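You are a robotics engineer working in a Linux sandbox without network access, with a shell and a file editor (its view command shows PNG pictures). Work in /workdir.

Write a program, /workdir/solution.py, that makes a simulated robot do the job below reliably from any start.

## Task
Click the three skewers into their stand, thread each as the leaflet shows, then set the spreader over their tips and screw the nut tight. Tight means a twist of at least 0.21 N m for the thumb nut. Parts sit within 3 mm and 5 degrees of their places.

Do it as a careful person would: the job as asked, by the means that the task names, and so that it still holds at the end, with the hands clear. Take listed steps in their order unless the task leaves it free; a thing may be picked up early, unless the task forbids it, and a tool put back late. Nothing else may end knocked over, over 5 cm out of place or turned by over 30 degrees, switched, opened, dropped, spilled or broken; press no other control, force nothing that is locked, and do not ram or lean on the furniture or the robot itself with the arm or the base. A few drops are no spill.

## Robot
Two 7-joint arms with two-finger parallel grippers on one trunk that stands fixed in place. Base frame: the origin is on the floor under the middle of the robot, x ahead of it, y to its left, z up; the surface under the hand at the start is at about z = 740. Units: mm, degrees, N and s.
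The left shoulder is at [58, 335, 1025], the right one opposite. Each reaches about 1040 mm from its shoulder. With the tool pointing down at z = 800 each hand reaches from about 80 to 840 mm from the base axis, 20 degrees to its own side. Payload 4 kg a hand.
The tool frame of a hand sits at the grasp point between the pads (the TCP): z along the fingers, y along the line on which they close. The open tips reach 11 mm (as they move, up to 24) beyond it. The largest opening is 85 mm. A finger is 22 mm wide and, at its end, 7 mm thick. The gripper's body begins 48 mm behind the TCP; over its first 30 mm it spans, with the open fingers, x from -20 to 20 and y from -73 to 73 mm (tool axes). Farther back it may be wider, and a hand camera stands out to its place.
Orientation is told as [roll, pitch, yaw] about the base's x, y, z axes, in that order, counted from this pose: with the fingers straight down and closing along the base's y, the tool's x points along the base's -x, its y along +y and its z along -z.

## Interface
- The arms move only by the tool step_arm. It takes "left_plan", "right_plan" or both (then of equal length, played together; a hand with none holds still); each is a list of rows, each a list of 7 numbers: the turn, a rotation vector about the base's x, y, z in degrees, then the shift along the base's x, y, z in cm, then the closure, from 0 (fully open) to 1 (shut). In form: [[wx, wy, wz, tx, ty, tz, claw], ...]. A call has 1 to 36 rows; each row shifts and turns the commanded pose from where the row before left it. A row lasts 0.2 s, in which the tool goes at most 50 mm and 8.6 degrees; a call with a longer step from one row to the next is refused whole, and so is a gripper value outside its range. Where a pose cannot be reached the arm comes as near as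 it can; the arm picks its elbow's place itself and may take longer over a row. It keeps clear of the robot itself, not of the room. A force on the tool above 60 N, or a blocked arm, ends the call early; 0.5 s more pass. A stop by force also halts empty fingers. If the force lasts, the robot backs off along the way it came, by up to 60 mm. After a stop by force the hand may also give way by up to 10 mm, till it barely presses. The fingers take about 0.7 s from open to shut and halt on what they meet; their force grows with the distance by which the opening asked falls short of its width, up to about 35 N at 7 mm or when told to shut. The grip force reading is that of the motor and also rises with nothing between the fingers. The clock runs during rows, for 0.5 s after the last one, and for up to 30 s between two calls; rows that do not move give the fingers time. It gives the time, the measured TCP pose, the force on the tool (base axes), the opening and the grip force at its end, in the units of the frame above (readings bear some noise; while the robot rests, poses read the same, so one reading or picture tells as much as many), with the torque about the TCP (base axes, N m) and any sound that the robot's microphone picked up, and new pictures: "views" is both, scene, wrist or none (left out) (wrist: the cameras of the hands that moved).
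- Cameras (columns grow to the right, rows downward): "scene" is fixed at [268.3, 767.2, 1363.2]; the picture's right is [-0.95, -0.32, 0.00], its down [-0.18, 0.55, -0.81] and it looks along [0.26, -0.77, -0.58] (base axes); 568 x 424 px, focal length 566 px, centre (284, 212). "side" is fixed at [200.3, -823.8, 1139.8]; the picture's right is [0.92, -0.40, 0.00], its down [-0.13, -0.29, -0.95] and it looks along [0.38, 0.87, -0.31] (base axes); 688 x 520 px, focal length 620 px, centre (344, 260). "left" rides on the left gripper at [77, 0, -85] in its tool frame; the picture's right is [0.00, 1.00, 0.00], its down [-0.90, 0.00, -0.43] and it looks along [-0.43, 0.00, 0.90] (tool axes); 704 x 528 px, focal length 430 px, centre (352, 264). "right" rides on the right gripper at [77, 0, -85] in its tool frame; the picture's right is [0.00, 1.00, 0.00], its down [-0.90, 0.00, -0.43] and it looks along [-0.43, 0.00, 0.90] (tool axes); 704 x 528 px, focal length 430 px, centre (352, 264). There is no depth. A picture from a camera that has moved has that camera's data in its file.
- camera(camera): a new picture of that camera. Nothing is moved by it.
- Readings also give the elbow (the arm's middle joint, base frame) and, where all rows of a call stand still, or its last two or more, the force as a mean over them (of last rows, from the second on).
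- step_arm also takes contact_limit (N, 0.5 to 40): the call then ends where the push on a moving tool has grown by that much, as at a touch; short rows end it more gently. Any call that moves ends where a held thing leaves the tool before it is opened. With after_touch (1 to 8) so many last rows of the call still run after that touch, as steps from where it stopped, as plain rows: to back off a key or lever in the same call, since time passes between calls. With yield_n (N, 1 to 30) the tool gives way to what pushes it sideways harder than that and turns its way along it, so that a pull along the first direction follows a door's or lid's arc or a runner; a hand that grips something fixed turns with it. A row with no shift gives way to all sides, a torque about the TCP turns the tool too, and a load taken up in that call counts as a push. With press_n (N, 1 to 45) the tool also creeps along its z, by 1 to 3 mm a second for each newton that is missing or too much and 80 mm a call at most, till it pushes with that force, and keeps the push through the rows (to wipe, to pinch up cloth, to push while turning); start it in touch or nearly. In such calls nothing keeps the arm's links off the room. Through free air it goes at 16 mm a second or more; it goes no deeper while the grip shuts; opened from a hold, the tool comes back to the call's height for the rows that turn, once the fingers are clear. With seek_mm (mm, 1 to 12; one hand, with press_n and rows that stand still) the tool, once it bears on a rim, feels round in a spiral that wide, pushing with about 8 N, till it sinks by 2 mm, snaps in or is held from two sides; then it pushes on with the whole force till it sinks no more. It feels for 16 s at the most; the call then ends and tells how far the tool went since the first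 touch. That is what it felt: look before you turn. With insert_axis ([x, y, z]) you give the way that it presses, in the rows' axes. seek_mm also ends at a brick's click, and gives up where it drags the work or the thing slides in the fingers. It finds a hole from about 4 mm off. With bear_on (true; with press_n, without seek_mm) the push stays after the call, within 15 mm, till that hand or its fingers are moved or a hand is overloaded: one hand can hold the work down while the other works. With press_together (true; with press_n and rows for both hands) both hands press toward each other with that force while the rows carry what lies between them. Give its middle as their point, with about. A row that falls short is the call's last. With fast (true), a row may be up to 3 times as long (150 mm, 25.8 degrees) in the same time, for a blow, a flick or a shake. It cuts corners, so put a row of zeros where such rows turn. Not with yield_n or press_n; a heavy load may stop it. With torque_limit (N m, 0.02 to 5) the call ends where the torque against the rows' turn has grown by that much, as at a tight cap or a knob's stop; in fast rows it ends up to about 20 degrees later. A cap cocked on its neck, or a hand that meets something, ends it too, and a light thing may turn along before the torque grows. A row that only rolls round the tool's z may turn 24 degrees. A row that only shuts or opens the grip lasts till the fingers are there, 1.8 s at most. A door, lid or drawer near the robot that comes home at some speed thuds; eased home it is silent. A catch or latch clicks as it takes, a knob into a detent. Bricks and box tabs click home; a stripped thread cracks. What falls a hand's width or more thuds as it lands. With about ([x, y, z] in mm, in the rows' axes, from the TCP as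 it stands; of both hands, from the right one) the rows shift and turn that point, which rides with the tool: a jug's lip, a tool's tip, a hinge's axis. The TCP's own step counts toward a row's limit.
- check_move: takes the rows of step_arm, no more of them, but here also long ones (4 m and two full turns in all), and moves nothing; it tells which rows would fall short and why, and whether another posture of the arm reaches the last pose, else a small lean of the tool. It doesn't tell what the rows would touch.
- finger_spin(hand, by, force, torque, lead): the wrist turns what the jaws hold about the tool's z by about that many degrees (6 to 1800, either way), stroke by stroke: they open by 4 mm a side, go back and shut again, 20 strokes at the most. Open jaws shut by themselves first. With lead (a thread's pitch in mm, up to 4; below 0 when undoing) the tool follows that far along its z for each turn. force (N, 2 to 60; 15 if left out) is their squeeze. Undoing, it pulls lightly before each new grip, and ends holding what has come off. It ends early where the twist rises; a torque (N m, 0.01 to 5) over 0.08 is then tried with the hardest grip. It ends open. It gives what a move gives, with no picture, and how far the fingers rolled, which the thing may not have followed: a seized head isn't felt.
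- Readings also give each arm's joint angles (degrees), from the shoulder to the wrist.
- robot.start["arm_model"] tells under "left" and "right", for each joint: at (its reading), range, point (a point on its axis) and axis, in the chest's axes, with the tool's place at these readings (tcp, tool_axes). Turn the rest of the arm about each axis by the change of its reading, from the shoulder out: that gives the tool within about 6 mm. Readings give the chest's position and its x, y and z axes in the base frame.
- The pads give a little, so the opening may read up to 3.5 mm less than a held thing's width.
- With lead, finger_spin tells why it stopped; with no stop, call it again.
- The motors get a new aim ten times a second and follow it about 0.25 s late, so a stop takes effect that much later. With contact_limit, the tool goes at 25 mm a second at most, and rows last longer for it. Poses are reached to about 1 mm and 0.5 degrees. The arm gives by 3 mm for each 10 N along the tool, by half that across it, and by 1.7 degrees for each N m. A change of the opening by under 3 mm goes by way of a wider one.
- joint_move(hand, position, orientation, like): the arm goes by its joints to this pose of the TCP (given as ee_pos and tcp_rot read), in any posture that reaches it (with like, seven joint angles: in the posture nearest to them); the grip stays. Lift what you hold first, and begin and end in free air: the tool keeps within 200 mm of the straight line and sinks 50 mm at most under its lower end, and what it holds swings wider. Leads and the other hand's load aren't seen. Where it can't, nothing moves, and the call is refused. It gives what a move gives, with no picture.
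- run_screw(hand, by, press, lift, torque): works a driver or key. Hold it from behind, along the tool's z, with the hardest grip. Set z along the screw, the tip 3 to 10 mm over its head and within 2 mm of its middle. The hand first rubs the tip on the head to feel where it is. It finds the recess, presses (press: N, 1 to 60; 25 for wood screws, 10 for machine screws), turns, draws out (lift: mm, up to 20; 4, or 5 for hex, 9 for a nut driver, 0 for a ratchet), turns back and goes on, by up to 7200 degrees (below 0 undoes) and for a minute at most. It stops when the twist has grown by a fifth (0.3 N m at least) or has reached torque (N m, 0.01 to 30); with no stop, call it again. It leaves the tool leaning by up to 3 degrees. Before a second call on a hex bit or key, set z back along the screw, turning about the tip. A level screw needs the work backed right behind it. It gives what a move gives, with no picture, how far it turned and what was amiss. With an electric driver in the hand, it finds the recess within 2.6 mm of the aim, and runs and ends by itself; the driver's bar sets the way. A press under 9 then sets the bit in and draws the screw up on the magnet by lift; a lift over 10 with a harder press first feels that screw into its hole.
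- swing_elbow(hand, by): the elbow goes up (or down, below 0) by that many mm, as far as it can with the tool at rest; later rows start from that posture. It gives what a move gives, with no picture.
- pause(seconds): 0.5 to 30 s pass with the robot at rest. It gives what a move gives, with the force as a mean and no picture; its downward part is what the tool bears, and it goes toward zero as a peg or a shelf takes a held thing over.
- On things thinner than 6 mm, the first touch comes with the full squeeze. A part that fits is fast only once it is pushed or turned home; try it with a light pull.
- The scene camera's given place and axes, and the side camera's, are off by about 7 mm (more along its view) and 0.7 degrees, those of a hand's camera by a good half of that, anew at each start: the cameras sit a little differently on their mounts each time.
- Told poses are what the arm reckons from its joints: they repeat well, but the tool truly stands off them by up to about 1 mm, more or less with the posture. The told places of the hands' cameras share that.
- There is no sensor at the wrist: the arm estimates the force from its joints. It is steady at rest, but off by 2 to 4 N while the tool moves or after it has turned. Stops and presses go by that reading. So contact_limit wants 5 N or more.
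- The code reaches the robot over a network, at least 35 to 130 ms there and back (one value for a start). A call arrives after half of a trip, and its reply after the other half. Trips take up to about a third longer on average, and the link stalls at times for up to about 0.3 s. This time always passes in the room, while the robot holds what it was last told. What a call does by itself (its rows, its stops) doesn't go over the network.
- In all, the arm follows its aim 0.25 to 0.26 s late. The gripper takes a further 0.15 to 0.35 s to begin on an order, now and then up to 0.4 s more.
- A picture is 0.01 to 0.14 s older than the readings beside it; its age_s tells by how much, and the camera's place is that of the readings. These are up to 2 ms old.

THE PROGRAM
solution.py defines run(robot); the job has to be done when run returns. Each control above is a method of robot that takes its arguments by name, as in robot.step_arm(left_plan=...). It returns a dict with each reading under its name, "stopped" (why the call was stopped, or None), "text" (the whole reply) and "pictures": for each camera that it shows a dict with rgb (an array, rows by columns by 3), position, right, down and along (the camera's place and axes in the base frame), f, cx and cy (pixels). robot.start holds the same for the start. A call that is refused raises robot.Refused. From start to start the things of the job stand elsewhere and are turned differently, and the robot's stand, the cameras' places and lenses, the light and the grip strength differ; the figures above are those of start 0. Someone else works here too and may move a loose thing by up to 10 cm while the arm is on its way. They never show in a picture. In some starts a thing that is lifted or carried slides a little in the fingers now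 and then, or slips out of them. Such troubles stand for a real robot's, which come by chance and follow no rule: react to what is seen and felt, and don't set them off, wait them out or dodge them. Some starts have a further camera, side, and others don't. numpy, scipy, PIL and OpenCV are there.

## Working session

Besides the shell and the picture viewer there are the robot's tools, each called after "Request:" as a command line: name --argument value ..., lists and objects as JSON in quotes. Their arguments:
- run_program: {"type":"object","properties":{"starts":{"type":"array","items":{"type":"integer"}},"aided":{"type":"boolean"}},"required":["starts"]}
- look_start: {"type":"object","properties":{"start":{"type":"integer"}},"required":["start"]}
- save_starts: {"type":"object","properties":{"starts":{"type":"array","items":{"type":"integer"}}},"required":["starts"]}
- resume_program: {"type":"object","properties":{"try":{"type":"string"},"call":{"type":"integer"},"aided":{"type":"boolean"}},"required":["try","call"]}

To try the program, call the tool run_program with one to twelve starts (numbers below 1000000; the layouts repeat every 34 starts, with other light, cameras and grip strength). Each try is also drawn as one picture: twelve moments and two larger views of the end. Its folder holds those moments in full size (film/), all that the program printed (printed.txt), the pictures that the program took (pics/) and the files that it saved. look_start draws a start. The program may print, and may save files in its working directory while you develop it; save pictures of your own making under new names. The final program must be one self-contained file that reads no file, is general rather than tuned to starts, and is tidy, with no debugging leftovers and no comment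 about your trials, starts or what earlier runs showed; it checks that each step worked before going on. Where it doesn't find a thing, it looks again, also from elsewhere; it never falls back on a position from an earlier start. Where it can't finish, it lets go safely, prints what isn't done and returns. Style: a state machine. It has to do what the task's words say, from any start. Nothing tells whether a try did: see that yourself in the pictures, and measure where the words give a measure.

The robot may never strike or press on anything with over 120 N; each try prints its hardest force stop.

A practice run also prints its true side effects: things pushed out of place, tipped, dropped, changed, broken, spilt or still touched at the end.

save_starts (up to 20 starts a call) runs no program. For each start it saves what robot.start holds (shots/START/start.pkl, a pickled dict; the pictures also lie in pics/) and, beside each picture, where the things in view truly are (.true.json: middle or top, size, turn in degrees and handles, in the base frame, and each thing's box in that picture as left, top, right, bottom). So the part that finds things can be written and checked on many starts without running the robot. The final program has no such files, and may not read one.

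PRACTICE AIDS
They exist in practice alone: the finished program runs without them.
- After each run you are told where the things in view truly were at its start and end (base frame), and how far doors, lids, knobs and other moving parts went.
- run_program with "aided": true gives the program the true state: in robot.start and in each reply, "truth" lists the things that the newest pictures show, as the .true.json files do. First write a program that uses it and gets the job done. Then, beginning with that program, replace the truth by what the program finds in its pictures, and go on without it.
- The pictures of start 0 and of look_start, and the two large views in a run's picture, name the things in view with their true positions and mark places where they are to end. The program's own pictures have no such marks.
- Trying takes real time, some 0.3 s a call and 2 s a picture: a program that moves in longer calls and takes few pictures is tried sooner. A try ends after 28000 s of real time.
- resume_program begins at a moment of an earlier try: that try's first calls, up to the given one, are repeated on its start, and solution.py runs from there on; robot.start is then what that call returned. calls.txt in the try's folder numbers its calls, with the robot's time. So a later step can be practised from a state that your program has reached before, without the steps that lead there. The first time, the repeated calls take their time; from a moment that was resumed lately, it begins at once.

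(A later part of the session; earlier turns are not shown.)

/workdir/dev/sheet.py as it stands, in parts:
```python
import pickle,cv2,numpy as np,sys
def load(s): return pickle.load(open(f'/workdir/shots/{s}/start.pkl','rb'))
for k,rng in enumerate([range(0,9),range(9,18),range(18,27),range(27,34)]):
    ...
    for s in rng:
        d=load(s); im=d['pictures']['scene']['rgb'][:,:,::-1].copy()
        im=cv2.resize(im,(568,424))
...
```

View /workdir/view/scenes0.png

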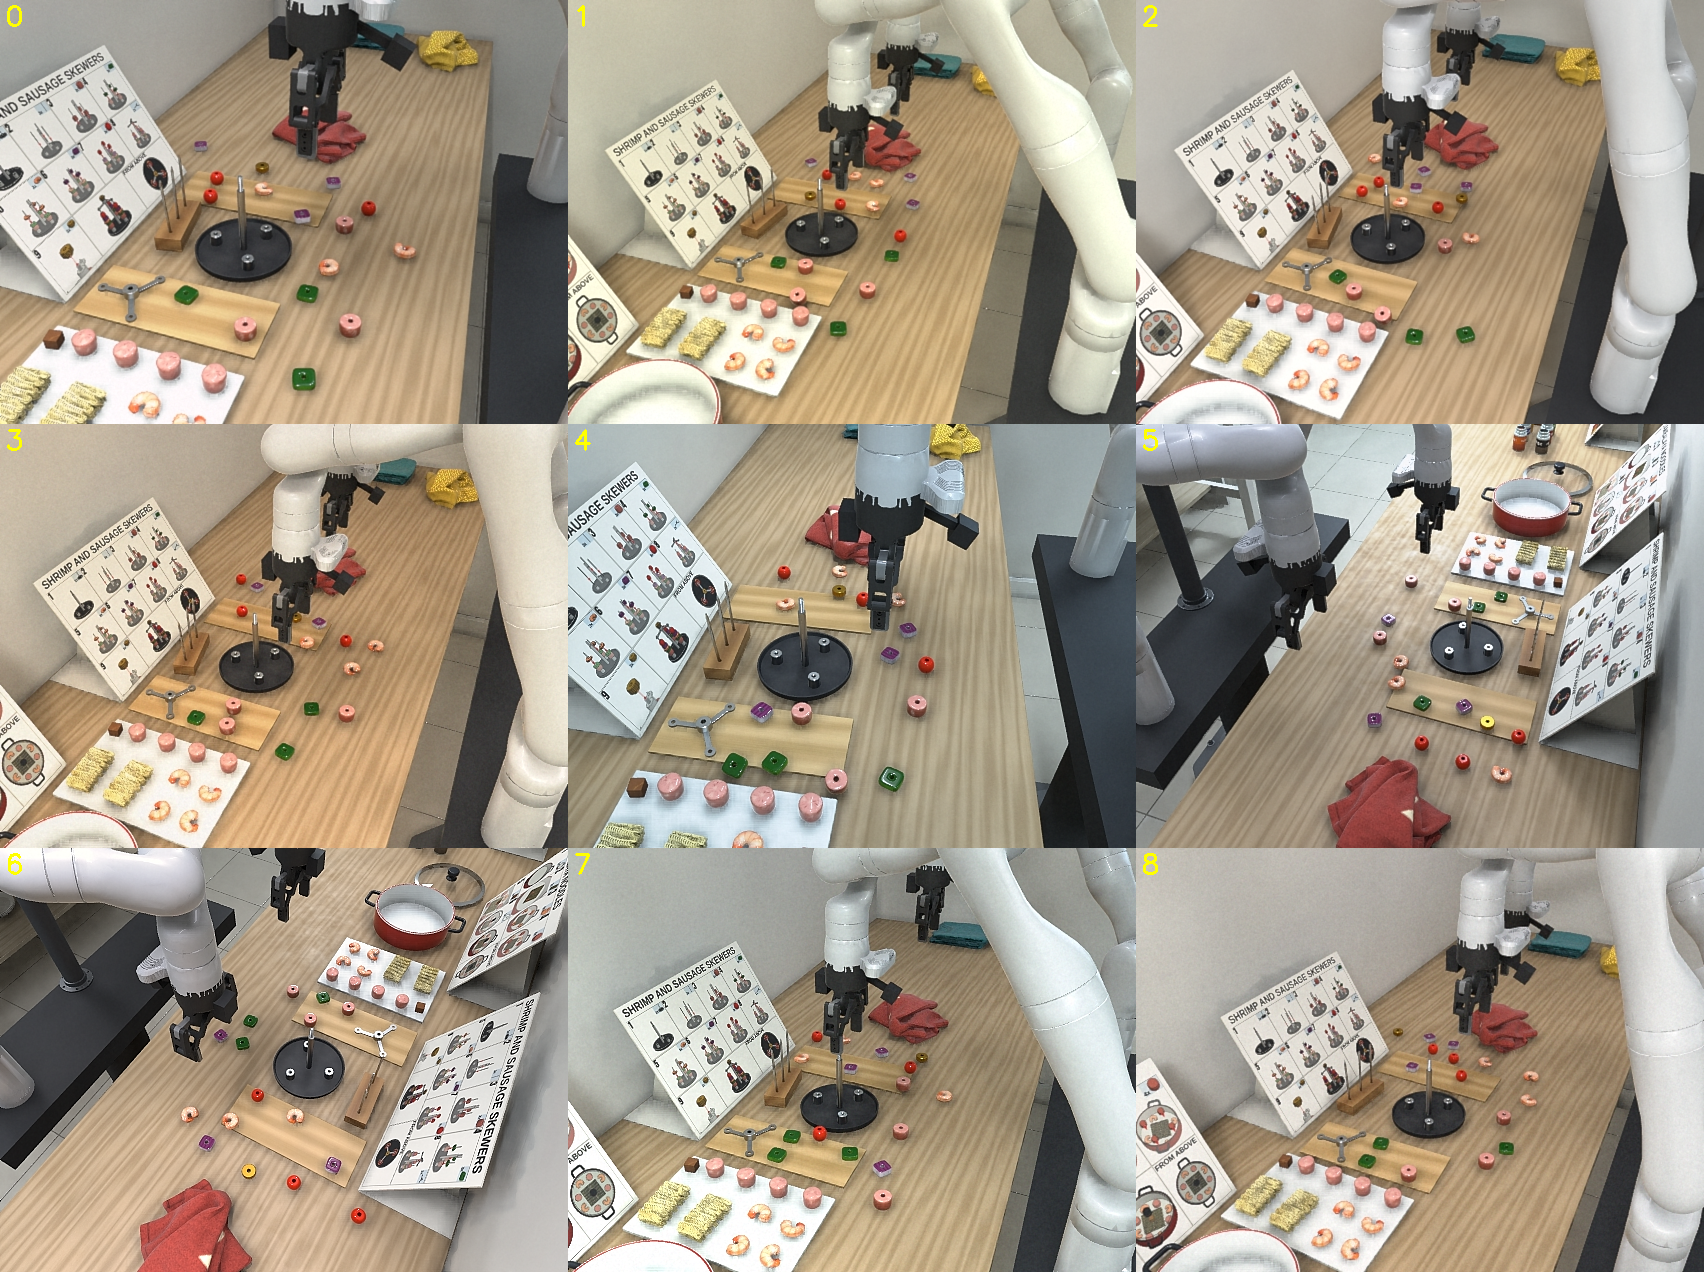

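View /workdir/view/scenes1.png

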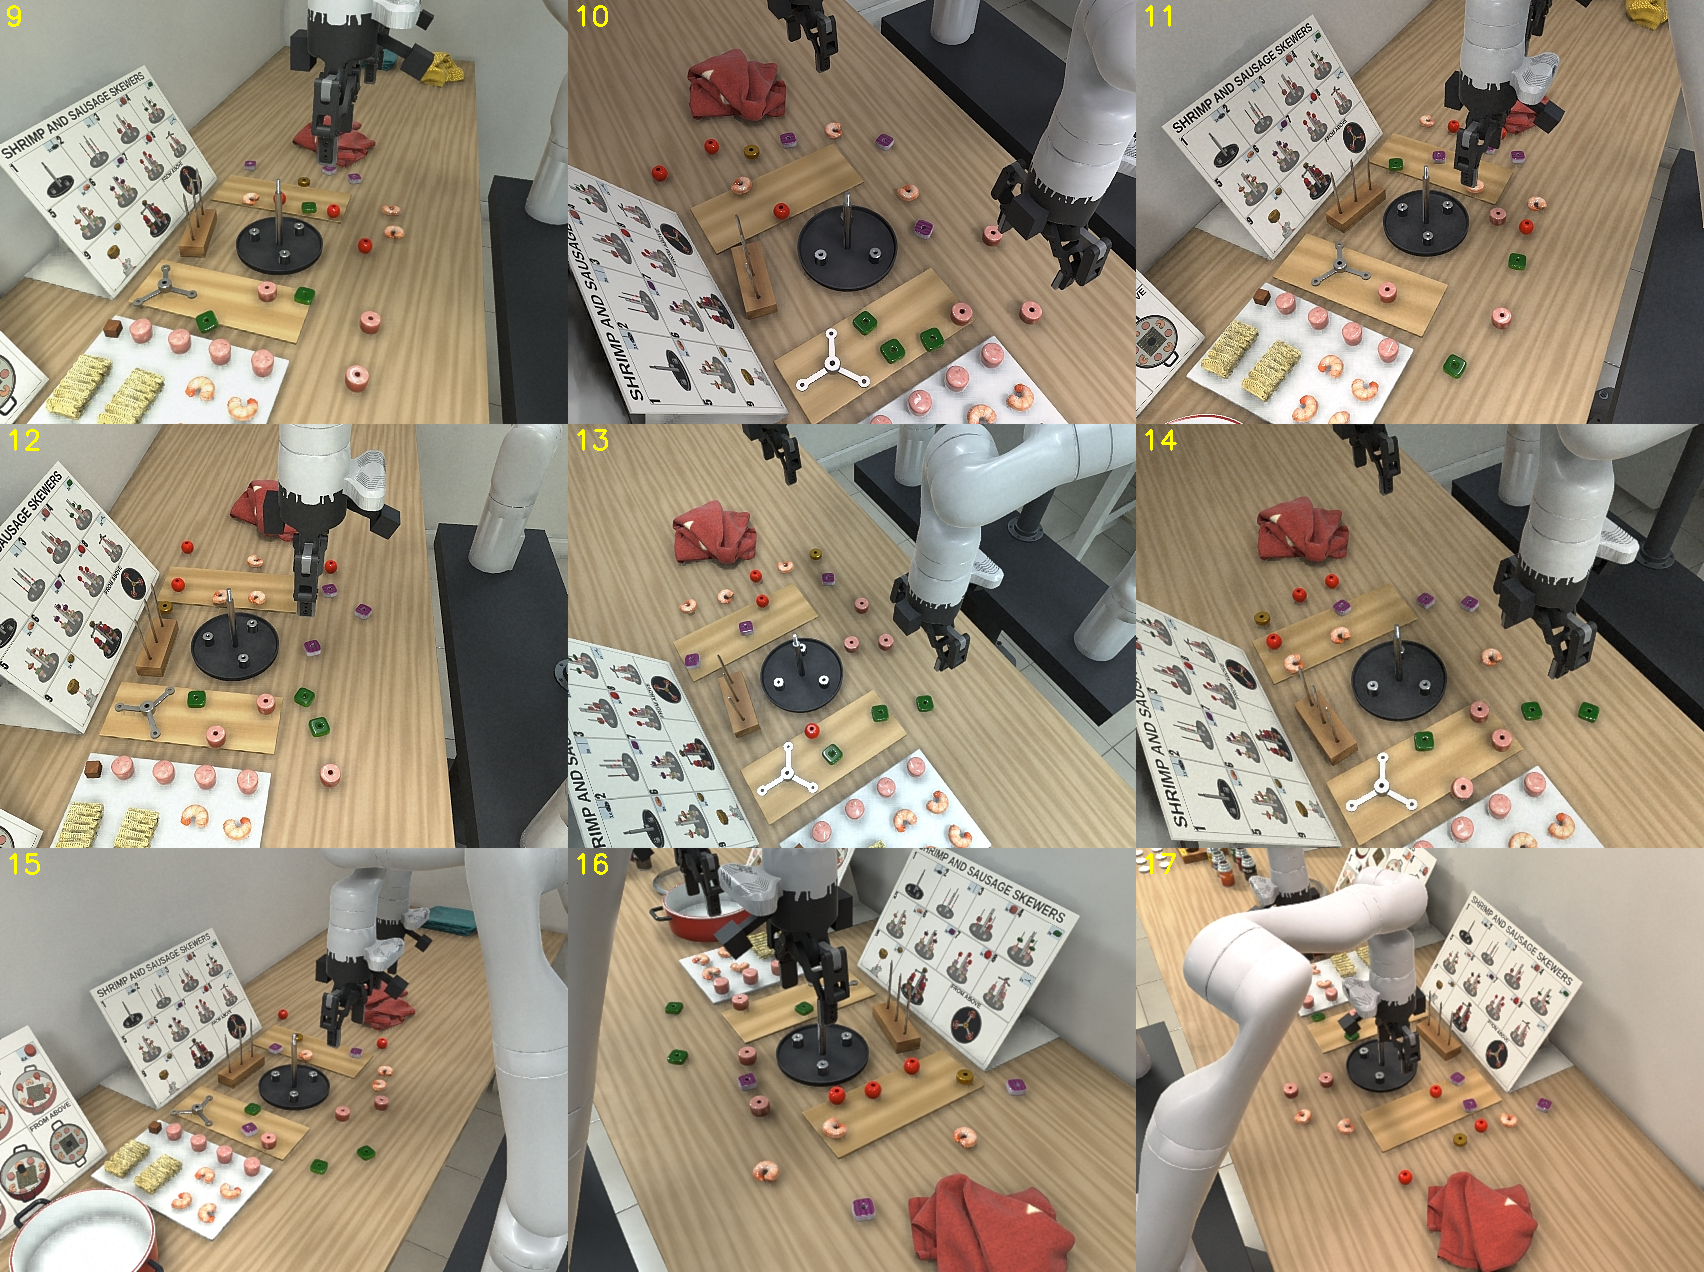

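View /workdir/view/scenes2.png

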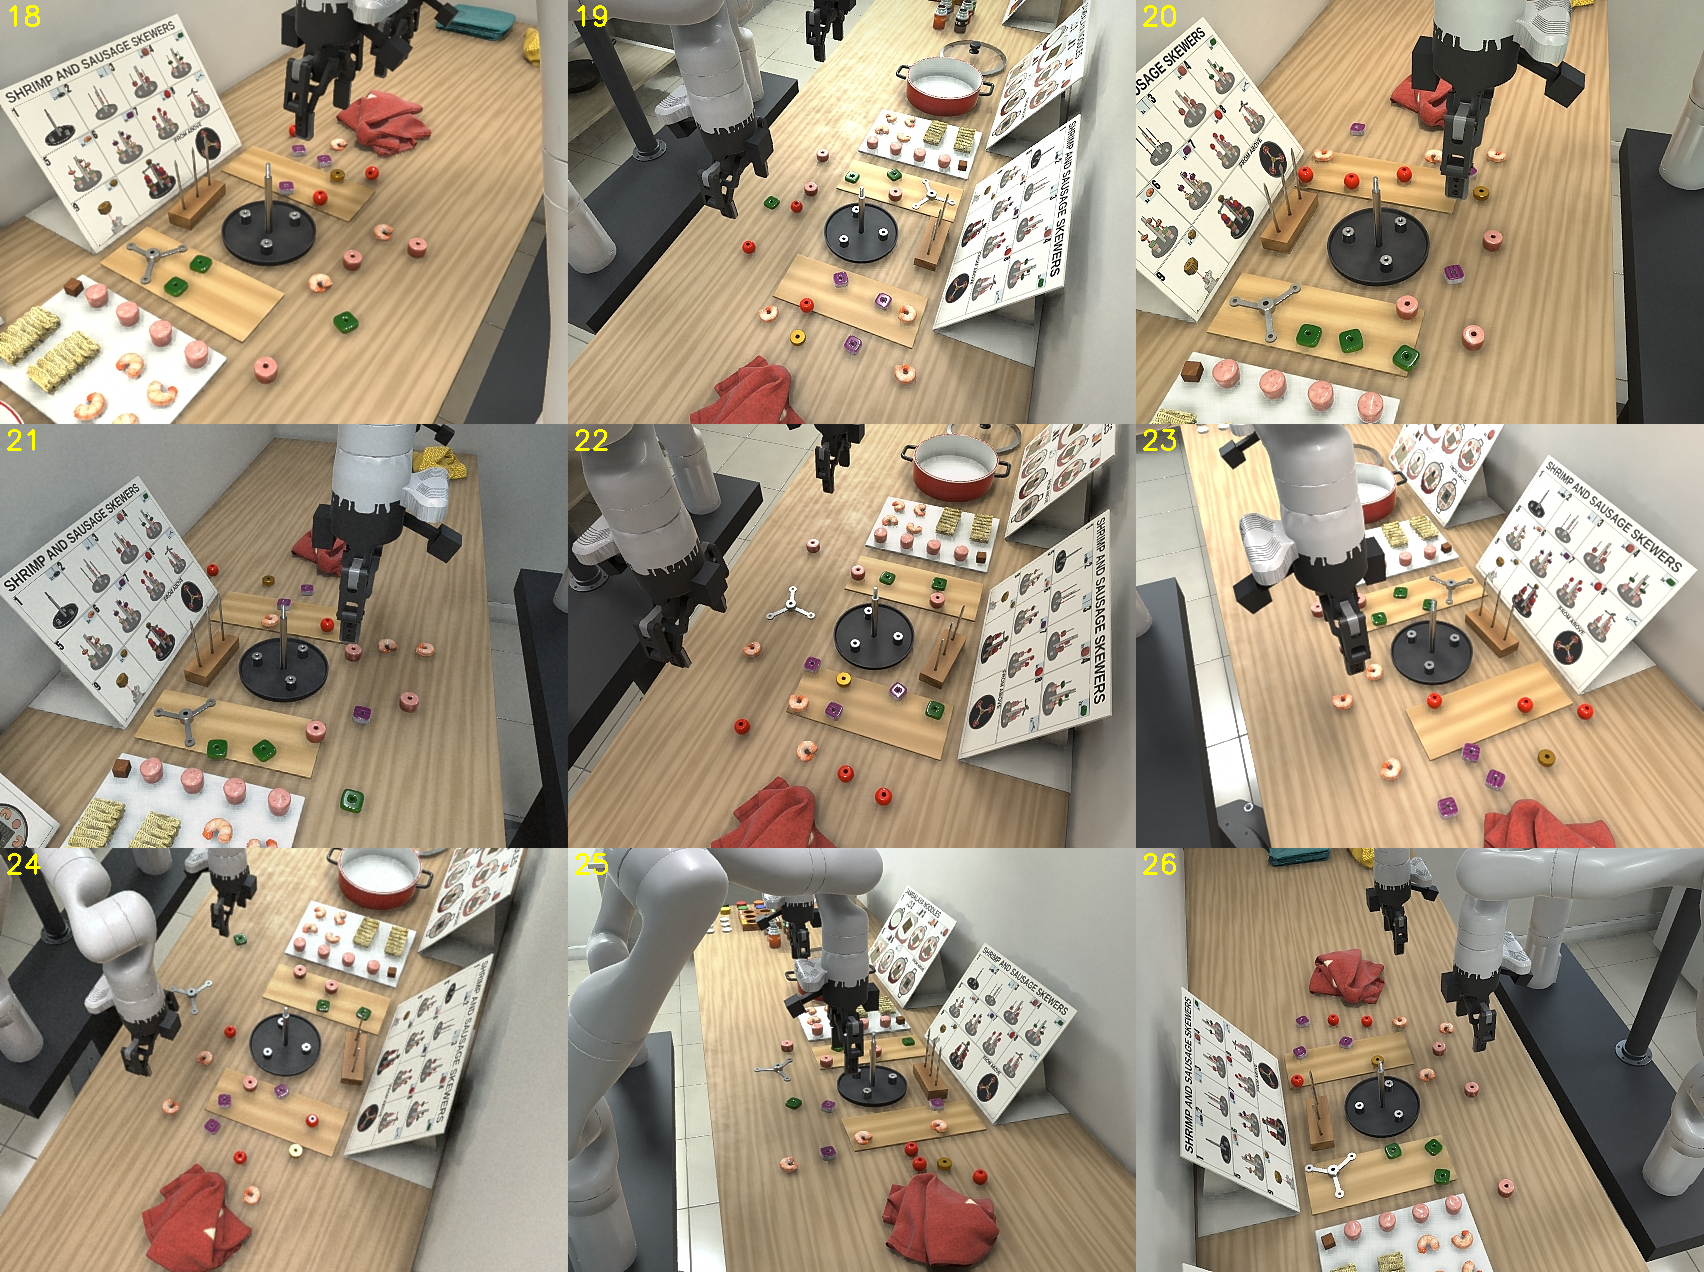

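```bash
cd /workdir; cat > dev/truths.py <<'E'
import json,glob,numpy as np
def things(s):
    out={}
    for f in glob.glob(f'/workdir/shots/{s}/pics/*.true.json'):
        for t in json.load(open(f))['things']:
            out[(t['name'],tuple(t['centre']))]=t
    return list(out.values())
if __name__=='__main__':
    import collections
    allp=collections.defaultdict(list)
    for s in range(34):
        T=things(s)
        st=[t for t in T if t['name']=='skewer stand'][0]
        P=np.array([t['centre'] for t in T if t['name']!='skewer stand'])
        D=np.linalg.norm(P[:,None,:2]-P[None,:,:2],axis=2)+np.eye(len(P))*999
        print(s,len(T),st['centre'],st['yaw'],st['size'],st['foot_top_z'],'mind %.0f'%D.min(),'tostand %.0f'%np.linalg.norm(P[:,:2]-st['centre'][:2],axis=1).min(),P.min(0),P.max(0), [t['tilt'] for t in T if t['tilt']])
        for t in T: allp[t['name']].append(tuple(t['size']))
    for k,v in allp.items(): print(k,collections.Counter(v))
E
python3 dev/truths.py
```

```text
0 16 [581.0, 50.0, 817.0] -90.0 [170.0, 170.0, 155.0] [740.0, 895.0] mind 68 tostand 138 [ 313. -274.  745.] [817. 285. 758.] []
1 16 [631.0, 50.0, 817.0] -90.0 [170.0, 170.0, 155.0] [740.0, 895.0] mind 64 tostand 120 [ 454. -277.  745.] [792. 325. 758.] [23]
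2 16 [591.0, 102.0, 817.0] -88.0 [170.0, 170.0, 155.0] [740.0, 895.0] mind 57 tostand 132 [ 341. -202.  745.] [765. 348. 758.] [19]
3 16 [631.0, 100.0, 817.0] -90.0 [170.0, 170.0, 155.0] [740.0, 895.0] mind 56 tostand 141 [ 397. -211.  745.] [819. 306. 758.] []
4 16 [631.0, 100.0, 817.0] -90.0 [170.0, 170.0, 155.0] [740.0, 895.0] mind 59 tostand 123 [ 417. -206.  745.] [741. 334. 758.] [15, 17]
5 16 [641.0, 50.0, 817.0] -95.0 [170.0, 170.0, 155.0] [740.0, 895.0] mind 59 tostand 139 [ 437. -257.  746.] [807. 246. 758.] []
6 16 [631.0, 50.0, 817.0] -90.0 [170.0, 170.0, 155.0] [740.0, 895.0] mind 59 tostand 134 [ 398. -225.  745.] [870. 259. 758.] []
7 16 [581.0, 50.0, 817.0] -90.0 [170.0, 170.0, 155.0] [740.0, 895.0] mind 56 tostand 113 [ 383. -237.  746.] [761. 281. 758.] []
8 16 [573.0, 51.0, 817.0] -93.0 [170.0, 170.0, 155.0] [740.0, 895.0] mind 62 tostand 151 [ 373. -273.  745.] [729. 258. 758.] []
9 16 [576.0, -47.0, 817.0] -91.0 [170.0, 170.0, 155.0] [740.0, 895.0] mind 57 tostand 138 [ 366. -362.  746.] [745. 211. 758.] [15]
10 16 [581.0, 50.0, 817.0] -90.0 [170.0, 170.0, 155.0] [740.0, 895.0] mind 62 tostand 134 [ 359. -282.  746.] [791. 310. 758.] []
11 16 [581.0, 0.0, 817.0] -90.0 [170.0, 170.0, 155.0] [740.0, 895.0] mind 55 tostand 141 [ 370. -321.  745.] [724. 254. 756.] []
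12 16 [584.0, -1.0, 817.0] -91.0 [170.0, 170.0, 155.0] [740.0, 895.0] mind 67 tostand 136 [ 340. -286.  745.] [752. 252. 758.] []
13 16 [631.0, 50.0, 817.0] -90.0 [170.0, 170.0, 155.0] [740.0, 895.0] mind 58 tostand 123 [ 432. -241.  745.] [807. 241. 758.] []
14 16 [581.0, 0.0, 817.0] -90.0 [170.0, 170.0, 155.0] [740.0, 895.0] mind 62 tostand 133 [ 338. -282.  745.] [741. 230. 758.] [18]
15 16 [631.0, 0.0, 817.0] -90.0 [170.0, 170.0, 155.0] [740.0, 895.0] mind 58 tostand 129 [ 390. -295.  745.] [830. 201. 756.] []
16 16 [581.0, 100.0, 817.0] -90.0 [170.0, 170.0, 155.0] [740.0, 895.0] mind 62 tostand 125 [ 355. -220.  745.] [815. 389. 758.] []
17 16 [584.0, 53.0, 817.0] -91.0 [170.0, 170.0, 155.0] [740.0, 895.0] mind 60 tostand 125 [ 364. -253.  745.] [847. 330. 758.] [14]
18 16 [581.0, 50.0, 817.0] -90.0 [170.0, 170.0, 155.0] [740.0, 895.0] mind 62 tostand 129 [ 341. -279.  745.] [726. 296. 758.] [122]
19 16 [586.0, -51.0, 817.0] -86.0 [170.0, 170.0, 155.0] [740.0, 895.0] mind 55 tostand 137 [ 350. -323.  745.] [777. 150. 758.] []
20 16 [581.0, 0.0, 817.0] -90.0 [170.0, 170.0, 155.0] [740.0, 895.0] mind 61 tostand 138 [ 398. -305.  746.] [760. 198. 758.] [16]
21 16 [631.0, 50.0, 817.0] -90.0 [170.0, 170.0, 155.0] [740.0, 895.0] mind 64 tostand 142 [ 376. -258.  745.] [890. 294. 758.] []
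22 16 [631.0, 50.0, 817.0] -90.0 [170.0, 170.0, 155.0] [740.0, 895.0] mind 55 tostand 145 [ 403. -268.  747.] [793. 261. 756.] []
23 16 [631.0, 0.0, 817.0] -90.0 [170.0, 170.0, 155.0] [740.0, 895.0] mind 61 tostand 127 [ 425. -309.  746.] [830. 208. 758.] [11]
24 16 [631.0, -100.0, 817.0] -90.0 [170.0, 170.0, 155.0] [740.0, 895.0] mind 58 tostand 127 [ 401. -462.  745.] [776. 157. 758.] []
25 16 [631.0, 50.0, 817.0] -90.0 [170.0, 170.0, 155.0] [740.0, 895.0] mind 47 tostand 135 [ 387. -315.  745.] [788. 283. 756.] []
26 16 [581.0, 0.0, 817.0] -90.0 [170.0, 170.0, 155.0] [740.0, 895.0] mind 73 tostand 125 [ 365. -321.  746.] [755. 272. 758.] []
27 16 [581.0, 0.0, 817.0] -90.0 [170.0, 170.0, 155.0] [740.0, 895.0] mind 68 tostand 120 [ 359. -365.  745.] [756. 218. 758.] []
28 16 [545.0, 2.0, 817.0] -1.0 [170.0, 170.0, 155.0] [740.0, 895.0] mind 58 tostand 136 [ 337. -311.  745.] [731. 244. 758.] []
29 16 [639.0, 48.0, 817.0] -90.0 [170.0, 170.0, 155.0] [740.0, 895.0] mind 55 tostand 147 [ 431. -262.  746.] [806. 316. 758.] []
30 16 [631.0, 0.0, 817.0] -90.0 [170.0, 170.0, 155.0] [740.0, 895.0] mind 60 tostand 131 [ 392. -297.  746.] [814. 221. 758.] [22]
31 16 [631.0, 50.0, 817.0] -90.0 [170.0, 170.0, 155.0] [740.0, 895.0] mind 59 tostand 148 [ 439. -299.  745.] [805. 335. 758.] [18, 14]
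32 16 [585.0, 95.0, 817.0] -90.0 [170.0, 170.0, 155.0] [740.0, 895.0] mind 55 tostand 141 [ 366. -215.  746.] [669. 322. 758.] [20, 90]
33 16 [581.0, 0.0, 817.0] -90.0 [170.0, 170.0, 155.0] [740.0, 895.0] mind 52 tostand 128 [ 313. -298.  745.] [813. 234. 758.] [90]
skewer stand Counter({(170.0, 170.0, 155.0): 34})
sausage round Counter({(34.0, 34.0, 21.0): 102})
green pepper square Counter({(32.0, 32.0, 10.0): 102})
curled shrimp Counter({(40.0, 36.0, 13.0): 102})
red onion square Counter({(30.0, 30.0, 13.0): 102})
cherry tomato Counter({(28.0, 28.0, 24.0): 102})
```

```bash
cd /workdir/dev; cat > tilted.py <<'E'
from truths import *
import pickle,cv2
crops=[]
for s in range(34):
    d=None
    for t in things(s):
        if t['tilt'] or t['foot_top_z'][0] not in (740,746):
            print(s,{k:v for k,v in t.items() if k!='box'})
            if not t['tilt']: continue
            d=d or pickle.load(open(f'/workdir/shots/{s}/start.pkl','rb'))
            row=[]
            for c in ['scene','side','left','right']:
                tt=[x for x in json.load(open(f'/workdir/shots/{s}/pics/000_{c}.true.json'))['things'] if x['centre']==t['centre']]
                im=np.zeros((120,120,3),np.uint8)
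                if tt:
                    b=tt[0]['box']; cx,cy=(b[0]+b[2])/2,(b[1]+b[3])/2
                    r=max(b[2]-b[0],b[3]-b[1])*0.9
                    k=60/r
                    im=cv2.warpAffine(d['pictures'][c]['rgb'][:,:,::-1].copy(),np.array([[k,0,60-k*cx],[0,k,60-k*cy]]),(120,120),flags=cv2.INTER_CUBIC)
                row.append(im)
            row=np.hstack(row); cv2.putText(row,f"{s} {t['tilt']}",(2,14),0,0.5,(0,255,255),1); crops.append(row)
while len(crops)%3: crops.append(crops[0]*0)
cv2.imwrite('../view/tilted.png',np.vstack([np.hstack(crops[i:i+3]) for i in range(0,len(crops),3)]))
E
python3 tilted.py
```

```text
1 {'name': 'sausage round', 'centre': [589.0, 277.0, 755.0], 'size': [34.0, 34.0, 21.0], 'yaw': 119.0, 'tilt': 23, 'foot_top_z': [737.0, 774.0]}Traceback (most recent call last):
  File "/workdir/dev/tilted.py", line 16, in <module>
    b=tt[0]['box']; cx,cy=(b[0]+b[2])/2,(b[1]+b[3])/2
      ~~~~~^^^^^^^
KeyError: 'box'
```

View /workdir/view/tilted.png

```text
The path /workdir/view/tilted.png does not exist. Please provide a valid path.
```

View /workdir/view/scenes3.png

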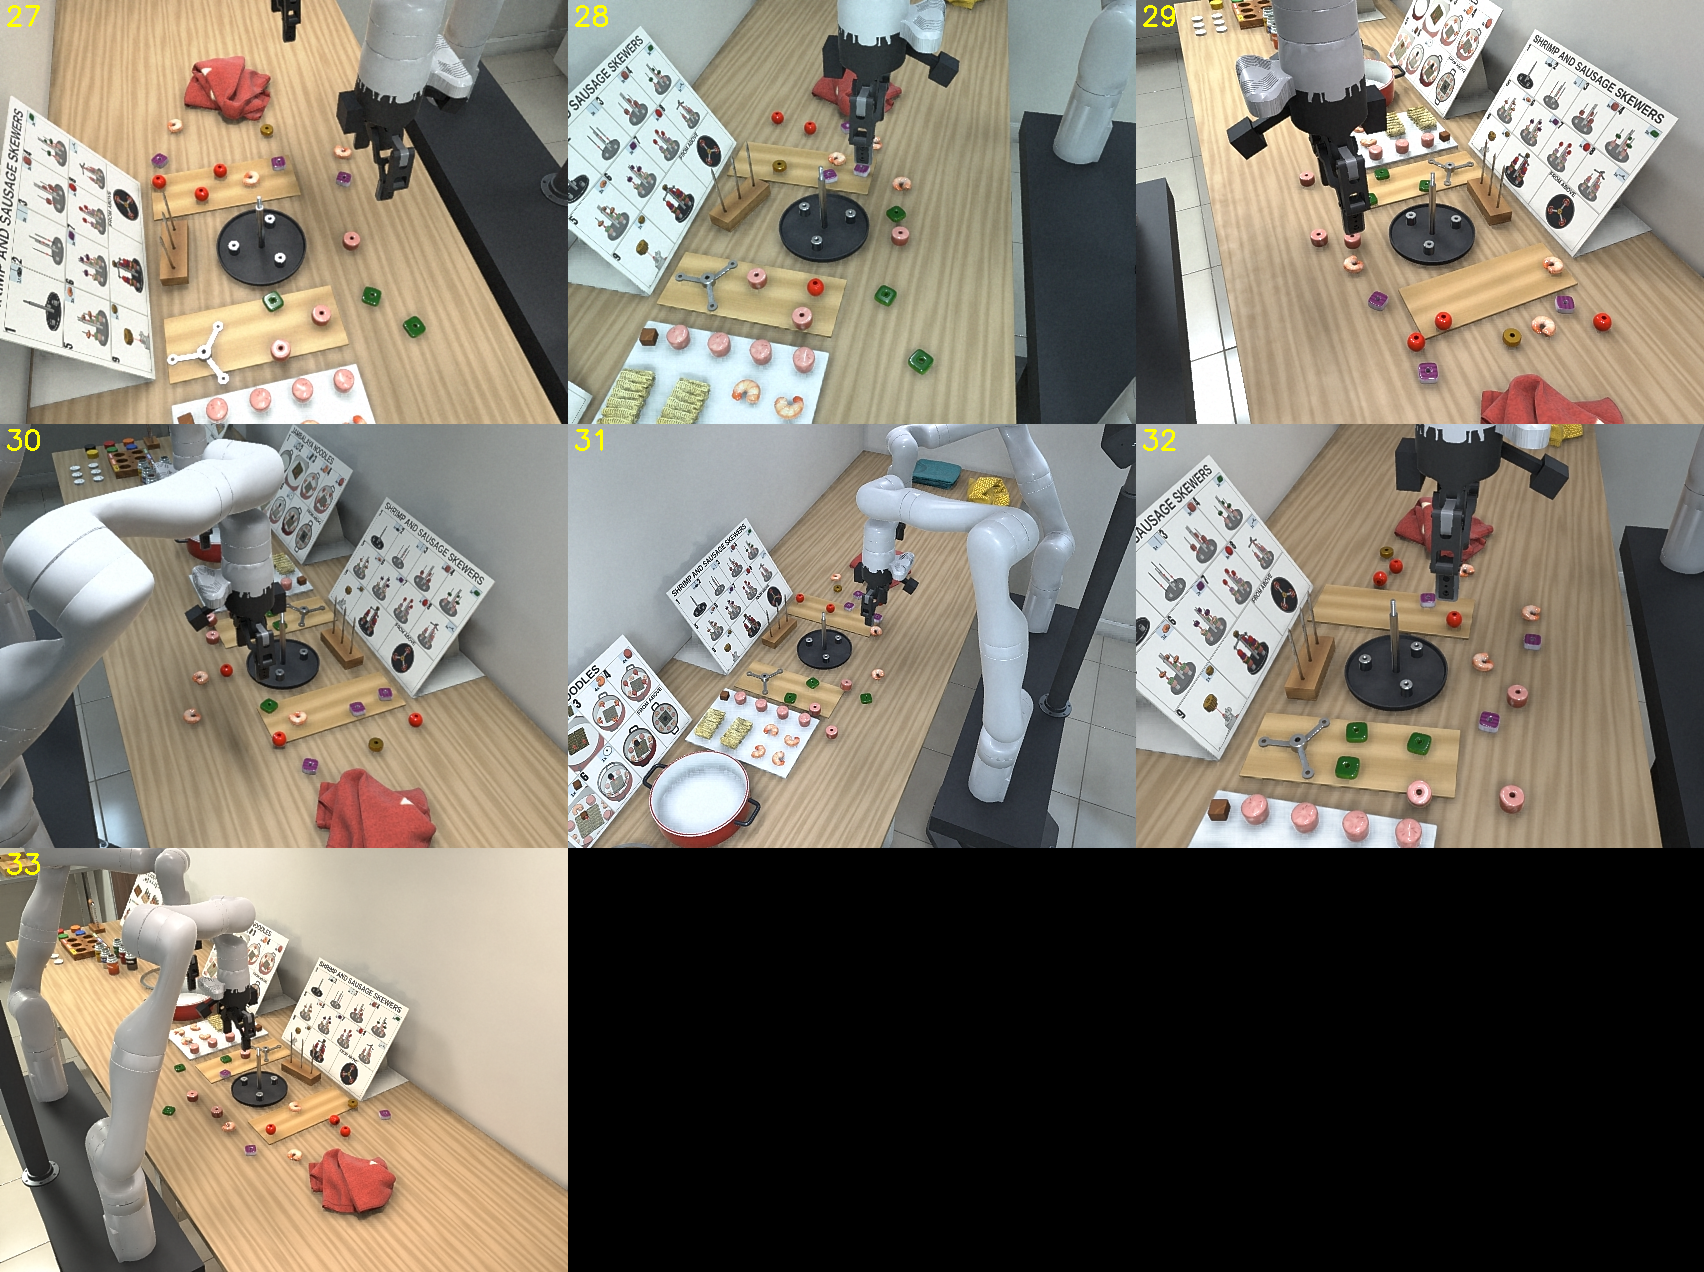

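```bash
cd /workdir/dev; sed -i "s/if x\['centre'\]==t\['centre'\]\]/if x['centre']==t['centre'] and 'box' in x]/" tilted.py; python3 tilted.py
```

```text
1 {'name': 'sausage round', 'centre': [589.0, 277.0, 755.0], 'size': [34.0, 34.0, 21.0], 'yaw': 119.0, 'tilt': 23, 'foot_top_z': [737.0, 774.0]}
2 {'name': 'sausage round', 'centre': [501.0, 329.0, 755.0], 'size': [34.0, 34.0, 21.0], 'yaw': -21.0, 'tilt': 19, 'foot_top_z': [738.0, 772.0]}
4 {'name': 'sausage round', 'centre': [532.0, 334.0, 754.0], 'size': [34.0, 34.0, 21.0], 'yaw': 76.0, 'tilt': 15, 'foot_top_z': [739.0, 769.0]}
4 {'name': 'green pepper square', 'centre': [685.0, 329.0, 749.0], 'size': [32.0, 32.0, 10.0], 'yaw': 73.0, 'tilt': 17, 'foot_top_z': [739.0, 760.0]}
9 {'name': 'green pepper square', 'centre': [624.0, 178.0, 750.0], 'size': [32.0, 32.0, 10.0], 'yaw': 133.0, 'tilt': 15, 'foot_top_z': [739.0, 761.0]}
14 {'name': 'sausage round', 'centre': [603.0, 230.0, 755.0], 'size': [34.0, 34.0, 21.0], 'yaw': 10.0, 'tilt': 18, 'foot_top_z': [739.0, 771.0]}
17 {'name': 'green pepper square', 'centre': [514.0, 282.0, 749.0], 'size': [32.0, 32.0, 10.0], 'yaw': -85.0, 'tilt': 14, 'foot_top_z': [740.0, 758.0]}
18 {'name': 'cherry tomato', 'centre': [504.0, -210.0, 754.0], 'size': [28.0, 28.0, 24.0], 'yaw': 40.0, 'tilt': 122, 'foot_top_z': [731.0, 777.0]}
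20 {'name': 'red onion square', 'centre': [469.0, -223.0, 751.0], 'size': [30.0, 30.0, 13.0], 'yaw': 61.0, 'tilt': 16, 'foot_top_z': [739.0, 763.0]}
23 {'name': 'red onion square', 'centre': [596.0, -239.0, 750.0], 'size': [30.0, 30.0, 13.0], 'yaw': -127.0, 'tilt': 11, 'foot_top_z': [739.0, 760.0]}
30 {'name': 'sausage round', 'centre': [521.0, 217.0, 755.0], 'size': [34.0, 34.0, 21.0], 'yaw': -23.0, 'tilt': 22, 'foot_top_z': [738.0, 773.0]}
31 {'name': 'sausage round', 'centre': [509.0, 167.0, 755.0], 'size': [34.0, 34.0, 21.0], 'yaw': -106.0, 'tilt': 18, 'foot_top_z': [738.0, 771.0]}
31 {'name': 'curled shrimp', 'centre': [515.0, -88.0, 750.0], 'size': [40.0, 36.0, 13.0], 'yaw': -171.0, 'tilt': 14, 'foot_top_z': [738.0, 762.0]}
32 {'name': 'sausage round', 'centre': [506.0, 322.0, 755.0], 'size': [34.0, 34.0, 21.0], 'yaw': 112.0, 'tilt': 20, 'foot_top_z': [738.0, 772.0]}
32 {'name': 'cherry tomato', 'centre': [669.0, -146.0, 754.0], 'size': [28.0, 28.0, 24.0], 'yaw': 0.0, 'tilt': 90, 'foot_top_z': [738.0, 771.0]}
33 {'name': 'cherry tomato', 'centre': [674.0, -246.0, 754.0], 'size': [28.0, 28.0, 24.0], 'yaw': -2.0, 'tilt': 90, 'foot_top_z': [738.0, 771.0]}
```

View /workdir/view/tilted.png

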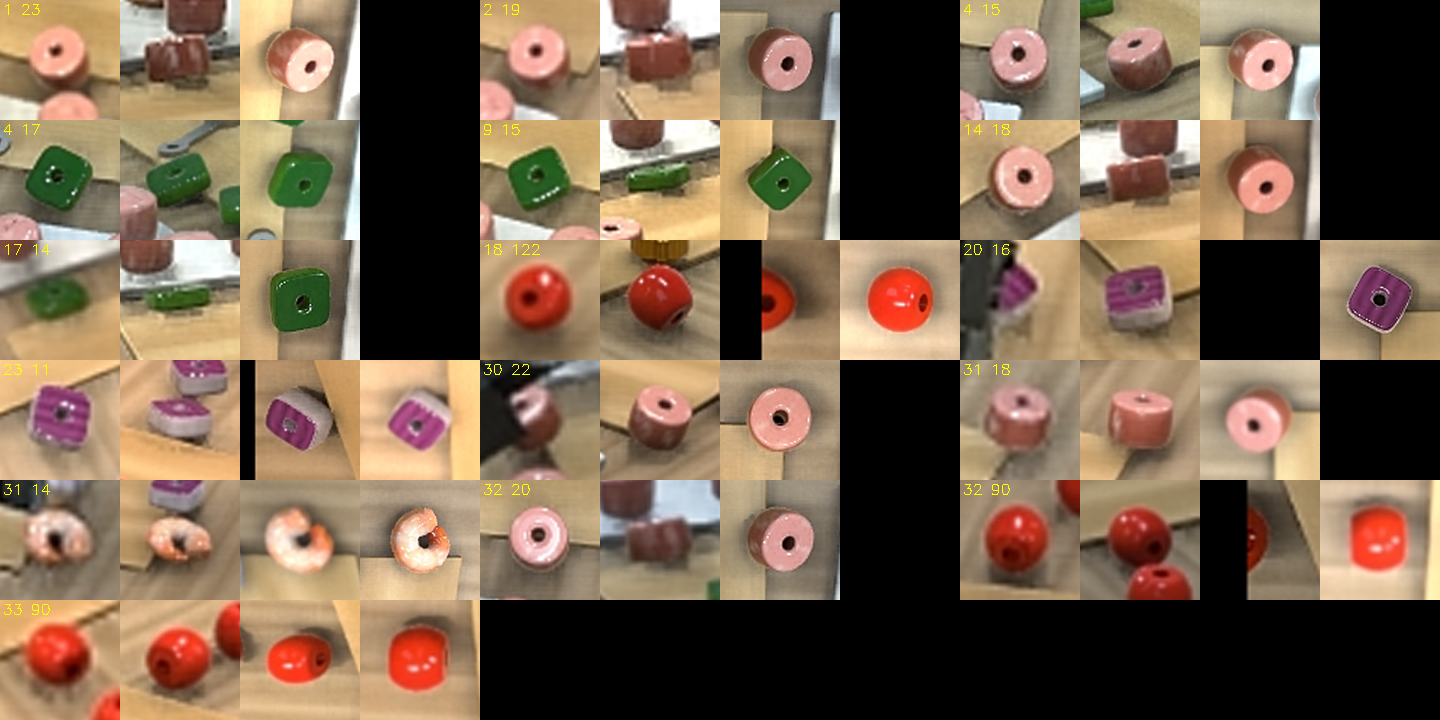

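```bash
cd /workdir/dev; cat > geo.py <<'E'
import numpy as np,json,pickle,cv2
def loadpic(base):
    base=base[:-4] if base.endswith('.png') else base
    p={k:(np.array(v) if isinstance(v,list) else v) for k,v in json.load(open(base+'.json')).items()}
    p['rgb']=cv2.imread(base+'.png')[:,:,::-1].copy(); return p
def ray(p,u,v):
    d=p['along']+p['right']*(u-p['cx'])/p['f']+p['down']*(v-p['cy'])/p['f']; return d/np.linalg.norm(d)
def tri(obs):
    A=np.zeros((3,3));b=np.zeros(3)
    for p,u,v in obs:
        d=ray(p,u,v);M=np.eye(3)-np.outer(d,d);A+=M;b+=M@p['position']
    x=np.linalg.solve(A,b)
    return x.round(1),[round(float(np.linalg.norm(np.cross(x-p['position'],ray(p,u,v)))),2) for p,u,v in obs]
def atz(p,u,v,z):
    d=ray(p,u,v);return (p['position']+d*(z-p['position'][2])/d[2]).round(1)
def proj(p,X):
    d=np.asarray(X,float)-p['position'];z=d@p['along']
    return np.stack([p['cx']+p['f']*(d@p['right'])/z,p['cy']+p['f']*(d@p['down'])/z],-1)
E
python3 -c "
from geo import *
sc=loadpic('../shots/0/pics/000_scene');sd=loadpic('../shots/0/pics/000_side');L=loadpic('../shots/0/pics/000_left');R=loadpic('../shots/0/pics/000_right')
print(tri([(sc,106,45),(sd,631,150)]))
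print(atz(sc,67,303,740),atz(sd,541,333,740),atz(L,400,444,740),atz(R,397,424,740))
print('spreader',atz(L,367,396,750),'nut',atz(R,341,315,750))
print('skewer',tri([(L,229,487),(sc,159,168)]),tri([(L,174,493),(sc,171,157)]),tri([(L,242,407),(sc,168,230)]))
"
```

```text
(array([ 945.4, -159.6,  998.3]), [11.62, 11.62])
[786.4 273.3 740. ] [ 820.1 -158.3  740. ] [804.2 261.6 740. ] [ 797.6 -161.   740. ]
spreader [711.5 215.6 750. ] nut [ 646.  -222.6  750. ]
skewer (array([709.7,  78.7, 881.8]), [4.77, 4.77]) (array([719.9,  23.7, 875. ]), [0.3, 0.3]) (array([725.8,  61.1, 747.6]), [4.31, 4.31])
```

```bash
cd /workdir/dev; cat > lib0.py <<'E'
import numpy as np, cv2, time
from scipy.spatial.transform import Rotation as Rot
R0=np.diag([-1.,1.,-1.])
def rot(r=0,p=0,y=0): return Rot.from_euler('xyz',[r,p,y],degrees=True).as_matrix()@R0
CAM=np.array([77.,0,-85])
class Bot:
    def __init__(s,robot):
        s.r=robot; s.last=robot.start; s.claw={h:float(np.clip(1-robot.start[h+'_opening']/85,0,1)) for h in('left','right')}
    def pos(s,h): return np.array(s.last[h+'_ee_pos'],float)
    def R(s,h): return rot(*s.last[h+'_tcp_rot'])
    def rows(s,h,p,R=None,claw=None,step=45,hold=0):
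        d=np.array(p,float)-s.pos(h)
        w=Rot.from_matrix(R@s.R(h).T).as_rotvec(degrees=True) if R is not None else np.zeros(3)
        n=int(max(1,np.ceil(np.linalg.norm(d)/step),np.ceil(np.linalg.norm(w)/8.4)))
        if claw is not None: s.claw[h]=claw
        return [[*map(float,w/n),*map(float,d/n/10),s.claw[h]] for i in range(n)]+[[0,0,0,0,0,0,s.claw[h]]]*hold
    def step(s,h,rows,**k):
        s.last=s.r.step_arm(**{h+'_plan':rows},**k); s.show(h); return s.last
    def show(s,h):
        l=s.last
        print('t',l['time'],h,l[h+'_ee_pos'],l[h+'_tcp_rot'],'F',l[h+'_contact_force'],'T',l[h+'_ft_torque'],'op',l[h+'_opening'],l[h+'_gripper_force'],'stop',l['stopped'],{k:v for k,v in l.items() if not k.startswith(('left','right','chest')) and k not in('time','text','pictures','stopped','truth')})
    def go(s,h,p,R=None,claw=None,step=45,hold=0,**k):
        print('go',np.round(p,1))
        return s.step(h,s.rows(h,p,R,claw,step,hold),**k)
    def cam(s,c):
        r=s.r.camera(camera=c); return r['pictures'][c]
    def camgo(s,h,c,R,**k):
        return s.go(h,np.array(c)-R@CAM,R,hold=1,views='wrist',**k)
E
cat > e1.py <<'E'
def run(robot):
    b=Bot(robot)
    b.go('left',[400,400,1050],rot())
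    r=b.camgo('right',[620,50,1060],rot(0,-22,0))
    print(r['text']); print(r.keys()); print(r.get('truth'))
    for y in (155,-55):
        b.camgo('right',[735,y,1060],rot(0,-22,0))
        b.camgo('right',[690,y,1020],rot(0,-15,0))
    b.camgo('right',[500,50,1050],rot(0,0,0))
    b.camgo('right',[570,50,1050],rot(0,25,0))
    b.camgo('right',[610,50,1020],rot(0,0,0))
    b.go('right',[646,-222,950],rot())
    b.go('right',[646,-222,790],rot(),views='wrist',hold=1)
    b.go('right',[500,-222,1000],rot())
    b.go('left',[711,215,1000],rot())
    b.go('left',[711,215,820],rot(),views='wrist',hold=1)
    b.go('left',[600,215,1000],rot())
    b.camgo('left',[330,50,960],rot(0,-40,0))
    b.camgo('left',[350,50,860],rot(0,-45,0))
    r=robot.camera(camera='left'); print(r.keys(), r['text'])
E
cat lib0.py e1.py > ../solution.py
```

```text
(no output)
```

Request:
run_program --starts '[0]' --aided true

```text
start 0: the program ran to its end; ended at 30 s after 18 calls; force stops 0; side effects: none; picture: runs/003_start0/film.png
truly, at the start (base frame, mm): skewer stand middle [581.0, 50.0, 817.0], turned -90.0 degrees; sausage round middle [362.0, 175.0, 750.0], turned 7.0 degrees; sausage round middle [429.0, -69.0, 750.0], turned -59.0 degrees; sausage round middle [504.0, 235.0, 756.0], turned -27.0 degrees; green pepper square middle [443.0, 122.0, 745.0], turned -179.0 degrees; green pepper square middle [621.0, 192.0, 751.0], turned 79.0 degrees; green pepper square middle [400.0, 285.0, 745.0], turned 18.0 degrees; curled shrimp middle [313.0, -33.0, 747.0], turned -19.0 degrees; curled shrimp middle [613.0, -137.0, 753.0], turned -61.0 degrees; curled shrimp middle [427.0, 52.0, 747.0], turned 80.0 degrees; red onion square middle [817.0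, -274.0, 746.0], turned 115.0 degrees; red onion square middle [487.0, -213.0, 746.0], turned 22.0 degrees; red onion square middle [511.0, -69.0, 752.0], turned 30.0 degrees; cherry tomato middle [715.0, -137.0, 758.0], turned 69.0 degrees; cherry tomato middle [397.0, -134.0, 752.0], turned 64.0 degrees; cherry tomato middle [699.0, -71.0, 758.0], turned -81.0 degrees
truly, at the end (base frame, mm): skewer stand middle [581.0, 50.0, 817.0], turned -90.0 degrees; sausage round middle [362.0, 175.0, 750.0], turned 7.0 degrees; sausage round middle [429.0, -69.0, 750.0], turned -59.0 degrees; sausage round middle [504.0, 235.0, 756.0], turned -27.0 degrees; green pepper square middle [443.0, 122.0, 745.0], turned -179.0 degrees; green pepper square middle [621.0, 192.0, 751.0], turned 79.0 degrees; green pepper square middle [400.0, 285.0, 745.0], turned 18.0 degrees; curled shrimp middle [313.0, -33.0, 747.0], turned -19.0 degrees; curled shrimp middle [613.0, -137.0, 753.0], turned -61.0 degrees; curled shrimp middle [427.0, 52.0, 747.0], turned 80.0 degrees; red onion square middle [817.0, -274.0, 746.0], turned 115.0 degrees; red onion square middle [487.0, -213.0, 746.0], turned 22.0 degrees; red onion square middle [511.0, -69.0, 752.0], turned 30.0 degrees; cherry tomato middle [715.0, -137.0, 758.0], turned 69.0 degrees; cherry tomato middle [397.0, -134.0, 752.0], turned 64.0 degrees; cherry tomato middle [699.0, -71.0, 758.0], turned -81.0 degrees
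: 0, 'foot_top_z': [746.0, 770.0]}, {'name': 'cherry tomato', 'centre': [397.0, -134.0, 752.0], 'size': [28.0, 28.0, 24.0], 'yaw': 64.0, 'tilt': 0, 'foot_top_z': [740.0, 764.0]}, {'name': 'cherry tomato', 'centre': [699.0, -71.0, 758.0], 'size': [28.0, 28.0, 24.0], 'yaw': -81.0, 'tilt': 0, 'foot_top_z': [746.0, 770.0]}]
go [ 838.2  155.  1010. ]
t 5.5 right [736.4, 62.5, 1009.6] [0.3, -22.1, -0.1] F [-0.2, 0.8, -1.6] T [-0.2, -0.03, -0.06] op 85.2 0.0 stop None {}
go [786.4 155.  957.8]
t 6.3 right [736.2, 64.4, 1008.0] [0.3, -22.2, -0.1] F [-0.8, 0.5, -0.4] T [-0.17, -0.16, -0.04] op 85.2 0.1 stop None {}
go [ 838.2  -55.  1010. ]
t 7.9 right [759.9, 32.7, 1007.8] [0.5, -22.7, -0.1] F [0.6, -0.3, -1.2] T [-0.07, -0.03, 0.03] op 85.2 0.2 stop None {}
go [786.4 -55.  957.8]
t 9.1 right [781.8, -45.2, 963.0] [0.2, -16.2, 0.2] F [0.2, 0.5, 0.7] T [-0.18, 0.02, -0.04] op 85.2 0.0 stop None {}
go [577.  50. 965.]
t 11.5 right [576.5, 50.2, 964.1] [-0.2, 0.1, -0.1] F [0.5, -0.8, 0.1] T [0.07, 0.04, 0.0] op 85.2 0.1 stop None {}
go [603.9  50.  940.4]
t 13.3 right [588.7, 49.0, 953.9] [0.1, 10.4, 0.2] F [-1.1, 0.9, 0.6] T [-0.03, -0.15, 0.1] op 85.2 0.1 stop None {}
go [687.  50. 935.]
t 14.1 right [590.4, 49.4, 952.8] [-0.2, 10.0, 0.1] F [-0.6, -0.1, 0.9] T [0.01, -0.17, 0.02] op 85.2 0.1 stop None {}
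go [ 646 -222  950]
t 16.5 right [645.6, -222.9, 950.1] [0.4, 0.0, -0.3] F [0.2, 2.6, -0.8] T [-0.44, 0.09, 0.01] op 85.2 0.0 stop None {}
go [ 646 -222  790]
t 18.1 right [646.4, -222.0, 790.3] [0.0, 0.0, 0.0] F [0.6, 1.4, -0.4] T [-0.26, 0.2, -0.04] op 85.2 0.0 stop None {}
go [ 500 -222 1000]
t 20.1 right [499.8, -222.0, 1000.6] [-0.1, -0.1, 0.0] F [-0.3, 0.5, 0.3] T [0.05, -0.03, -0.15] op 85.2 0.0 stop None {}
go [ 711  215 1000]
t 22.6 left [710.6, 215.3, 998.9] [0.0, 0.2, 0.1] F [-0.1, 0.3, -0.2] T [-0.22, -0.03, -0.02] op 85.2 0.0 stop None {}
go [711 215 820]
t 24.2 left [710.3, 214.7, 820.8] [0.0, 0.0, 0.1] F [0.1, -0.8, 0.0] T [-0.17, -0.07, -0.12] op 85.2 0.1 stop None {}
go [ 600  215 1000]
t 25.9 left [599.9, 215.2, 1000.2] [-0.1, -0.3, -0.3] F [0.9, -0.5, -0.5] T [-0.12, 0.09, -0.1] op 85.2 0.0 stop None {}
go [443.6  50.  944.4]
t 28.4 left [444.3, 50.2, 944.2] [0.1, -40.0, -0.1] F [2.9, 0.3, 0.1] T [-0.04, 0.48, -0.05] op 85.2 0.1 stop None {}
go [464.6  50.  854.3]
t 29.8 left [464.6, 49.8, 853.3] [-0.1, -44.9, -0.1] F [1.2, 1.4, 1.5] T [-0.12, 0.4, -0.08] op 85.2 0.0 stop None {}
dict_keys(['stopped', 'text', 'taken', 'truth', 'pictures']) taken
```

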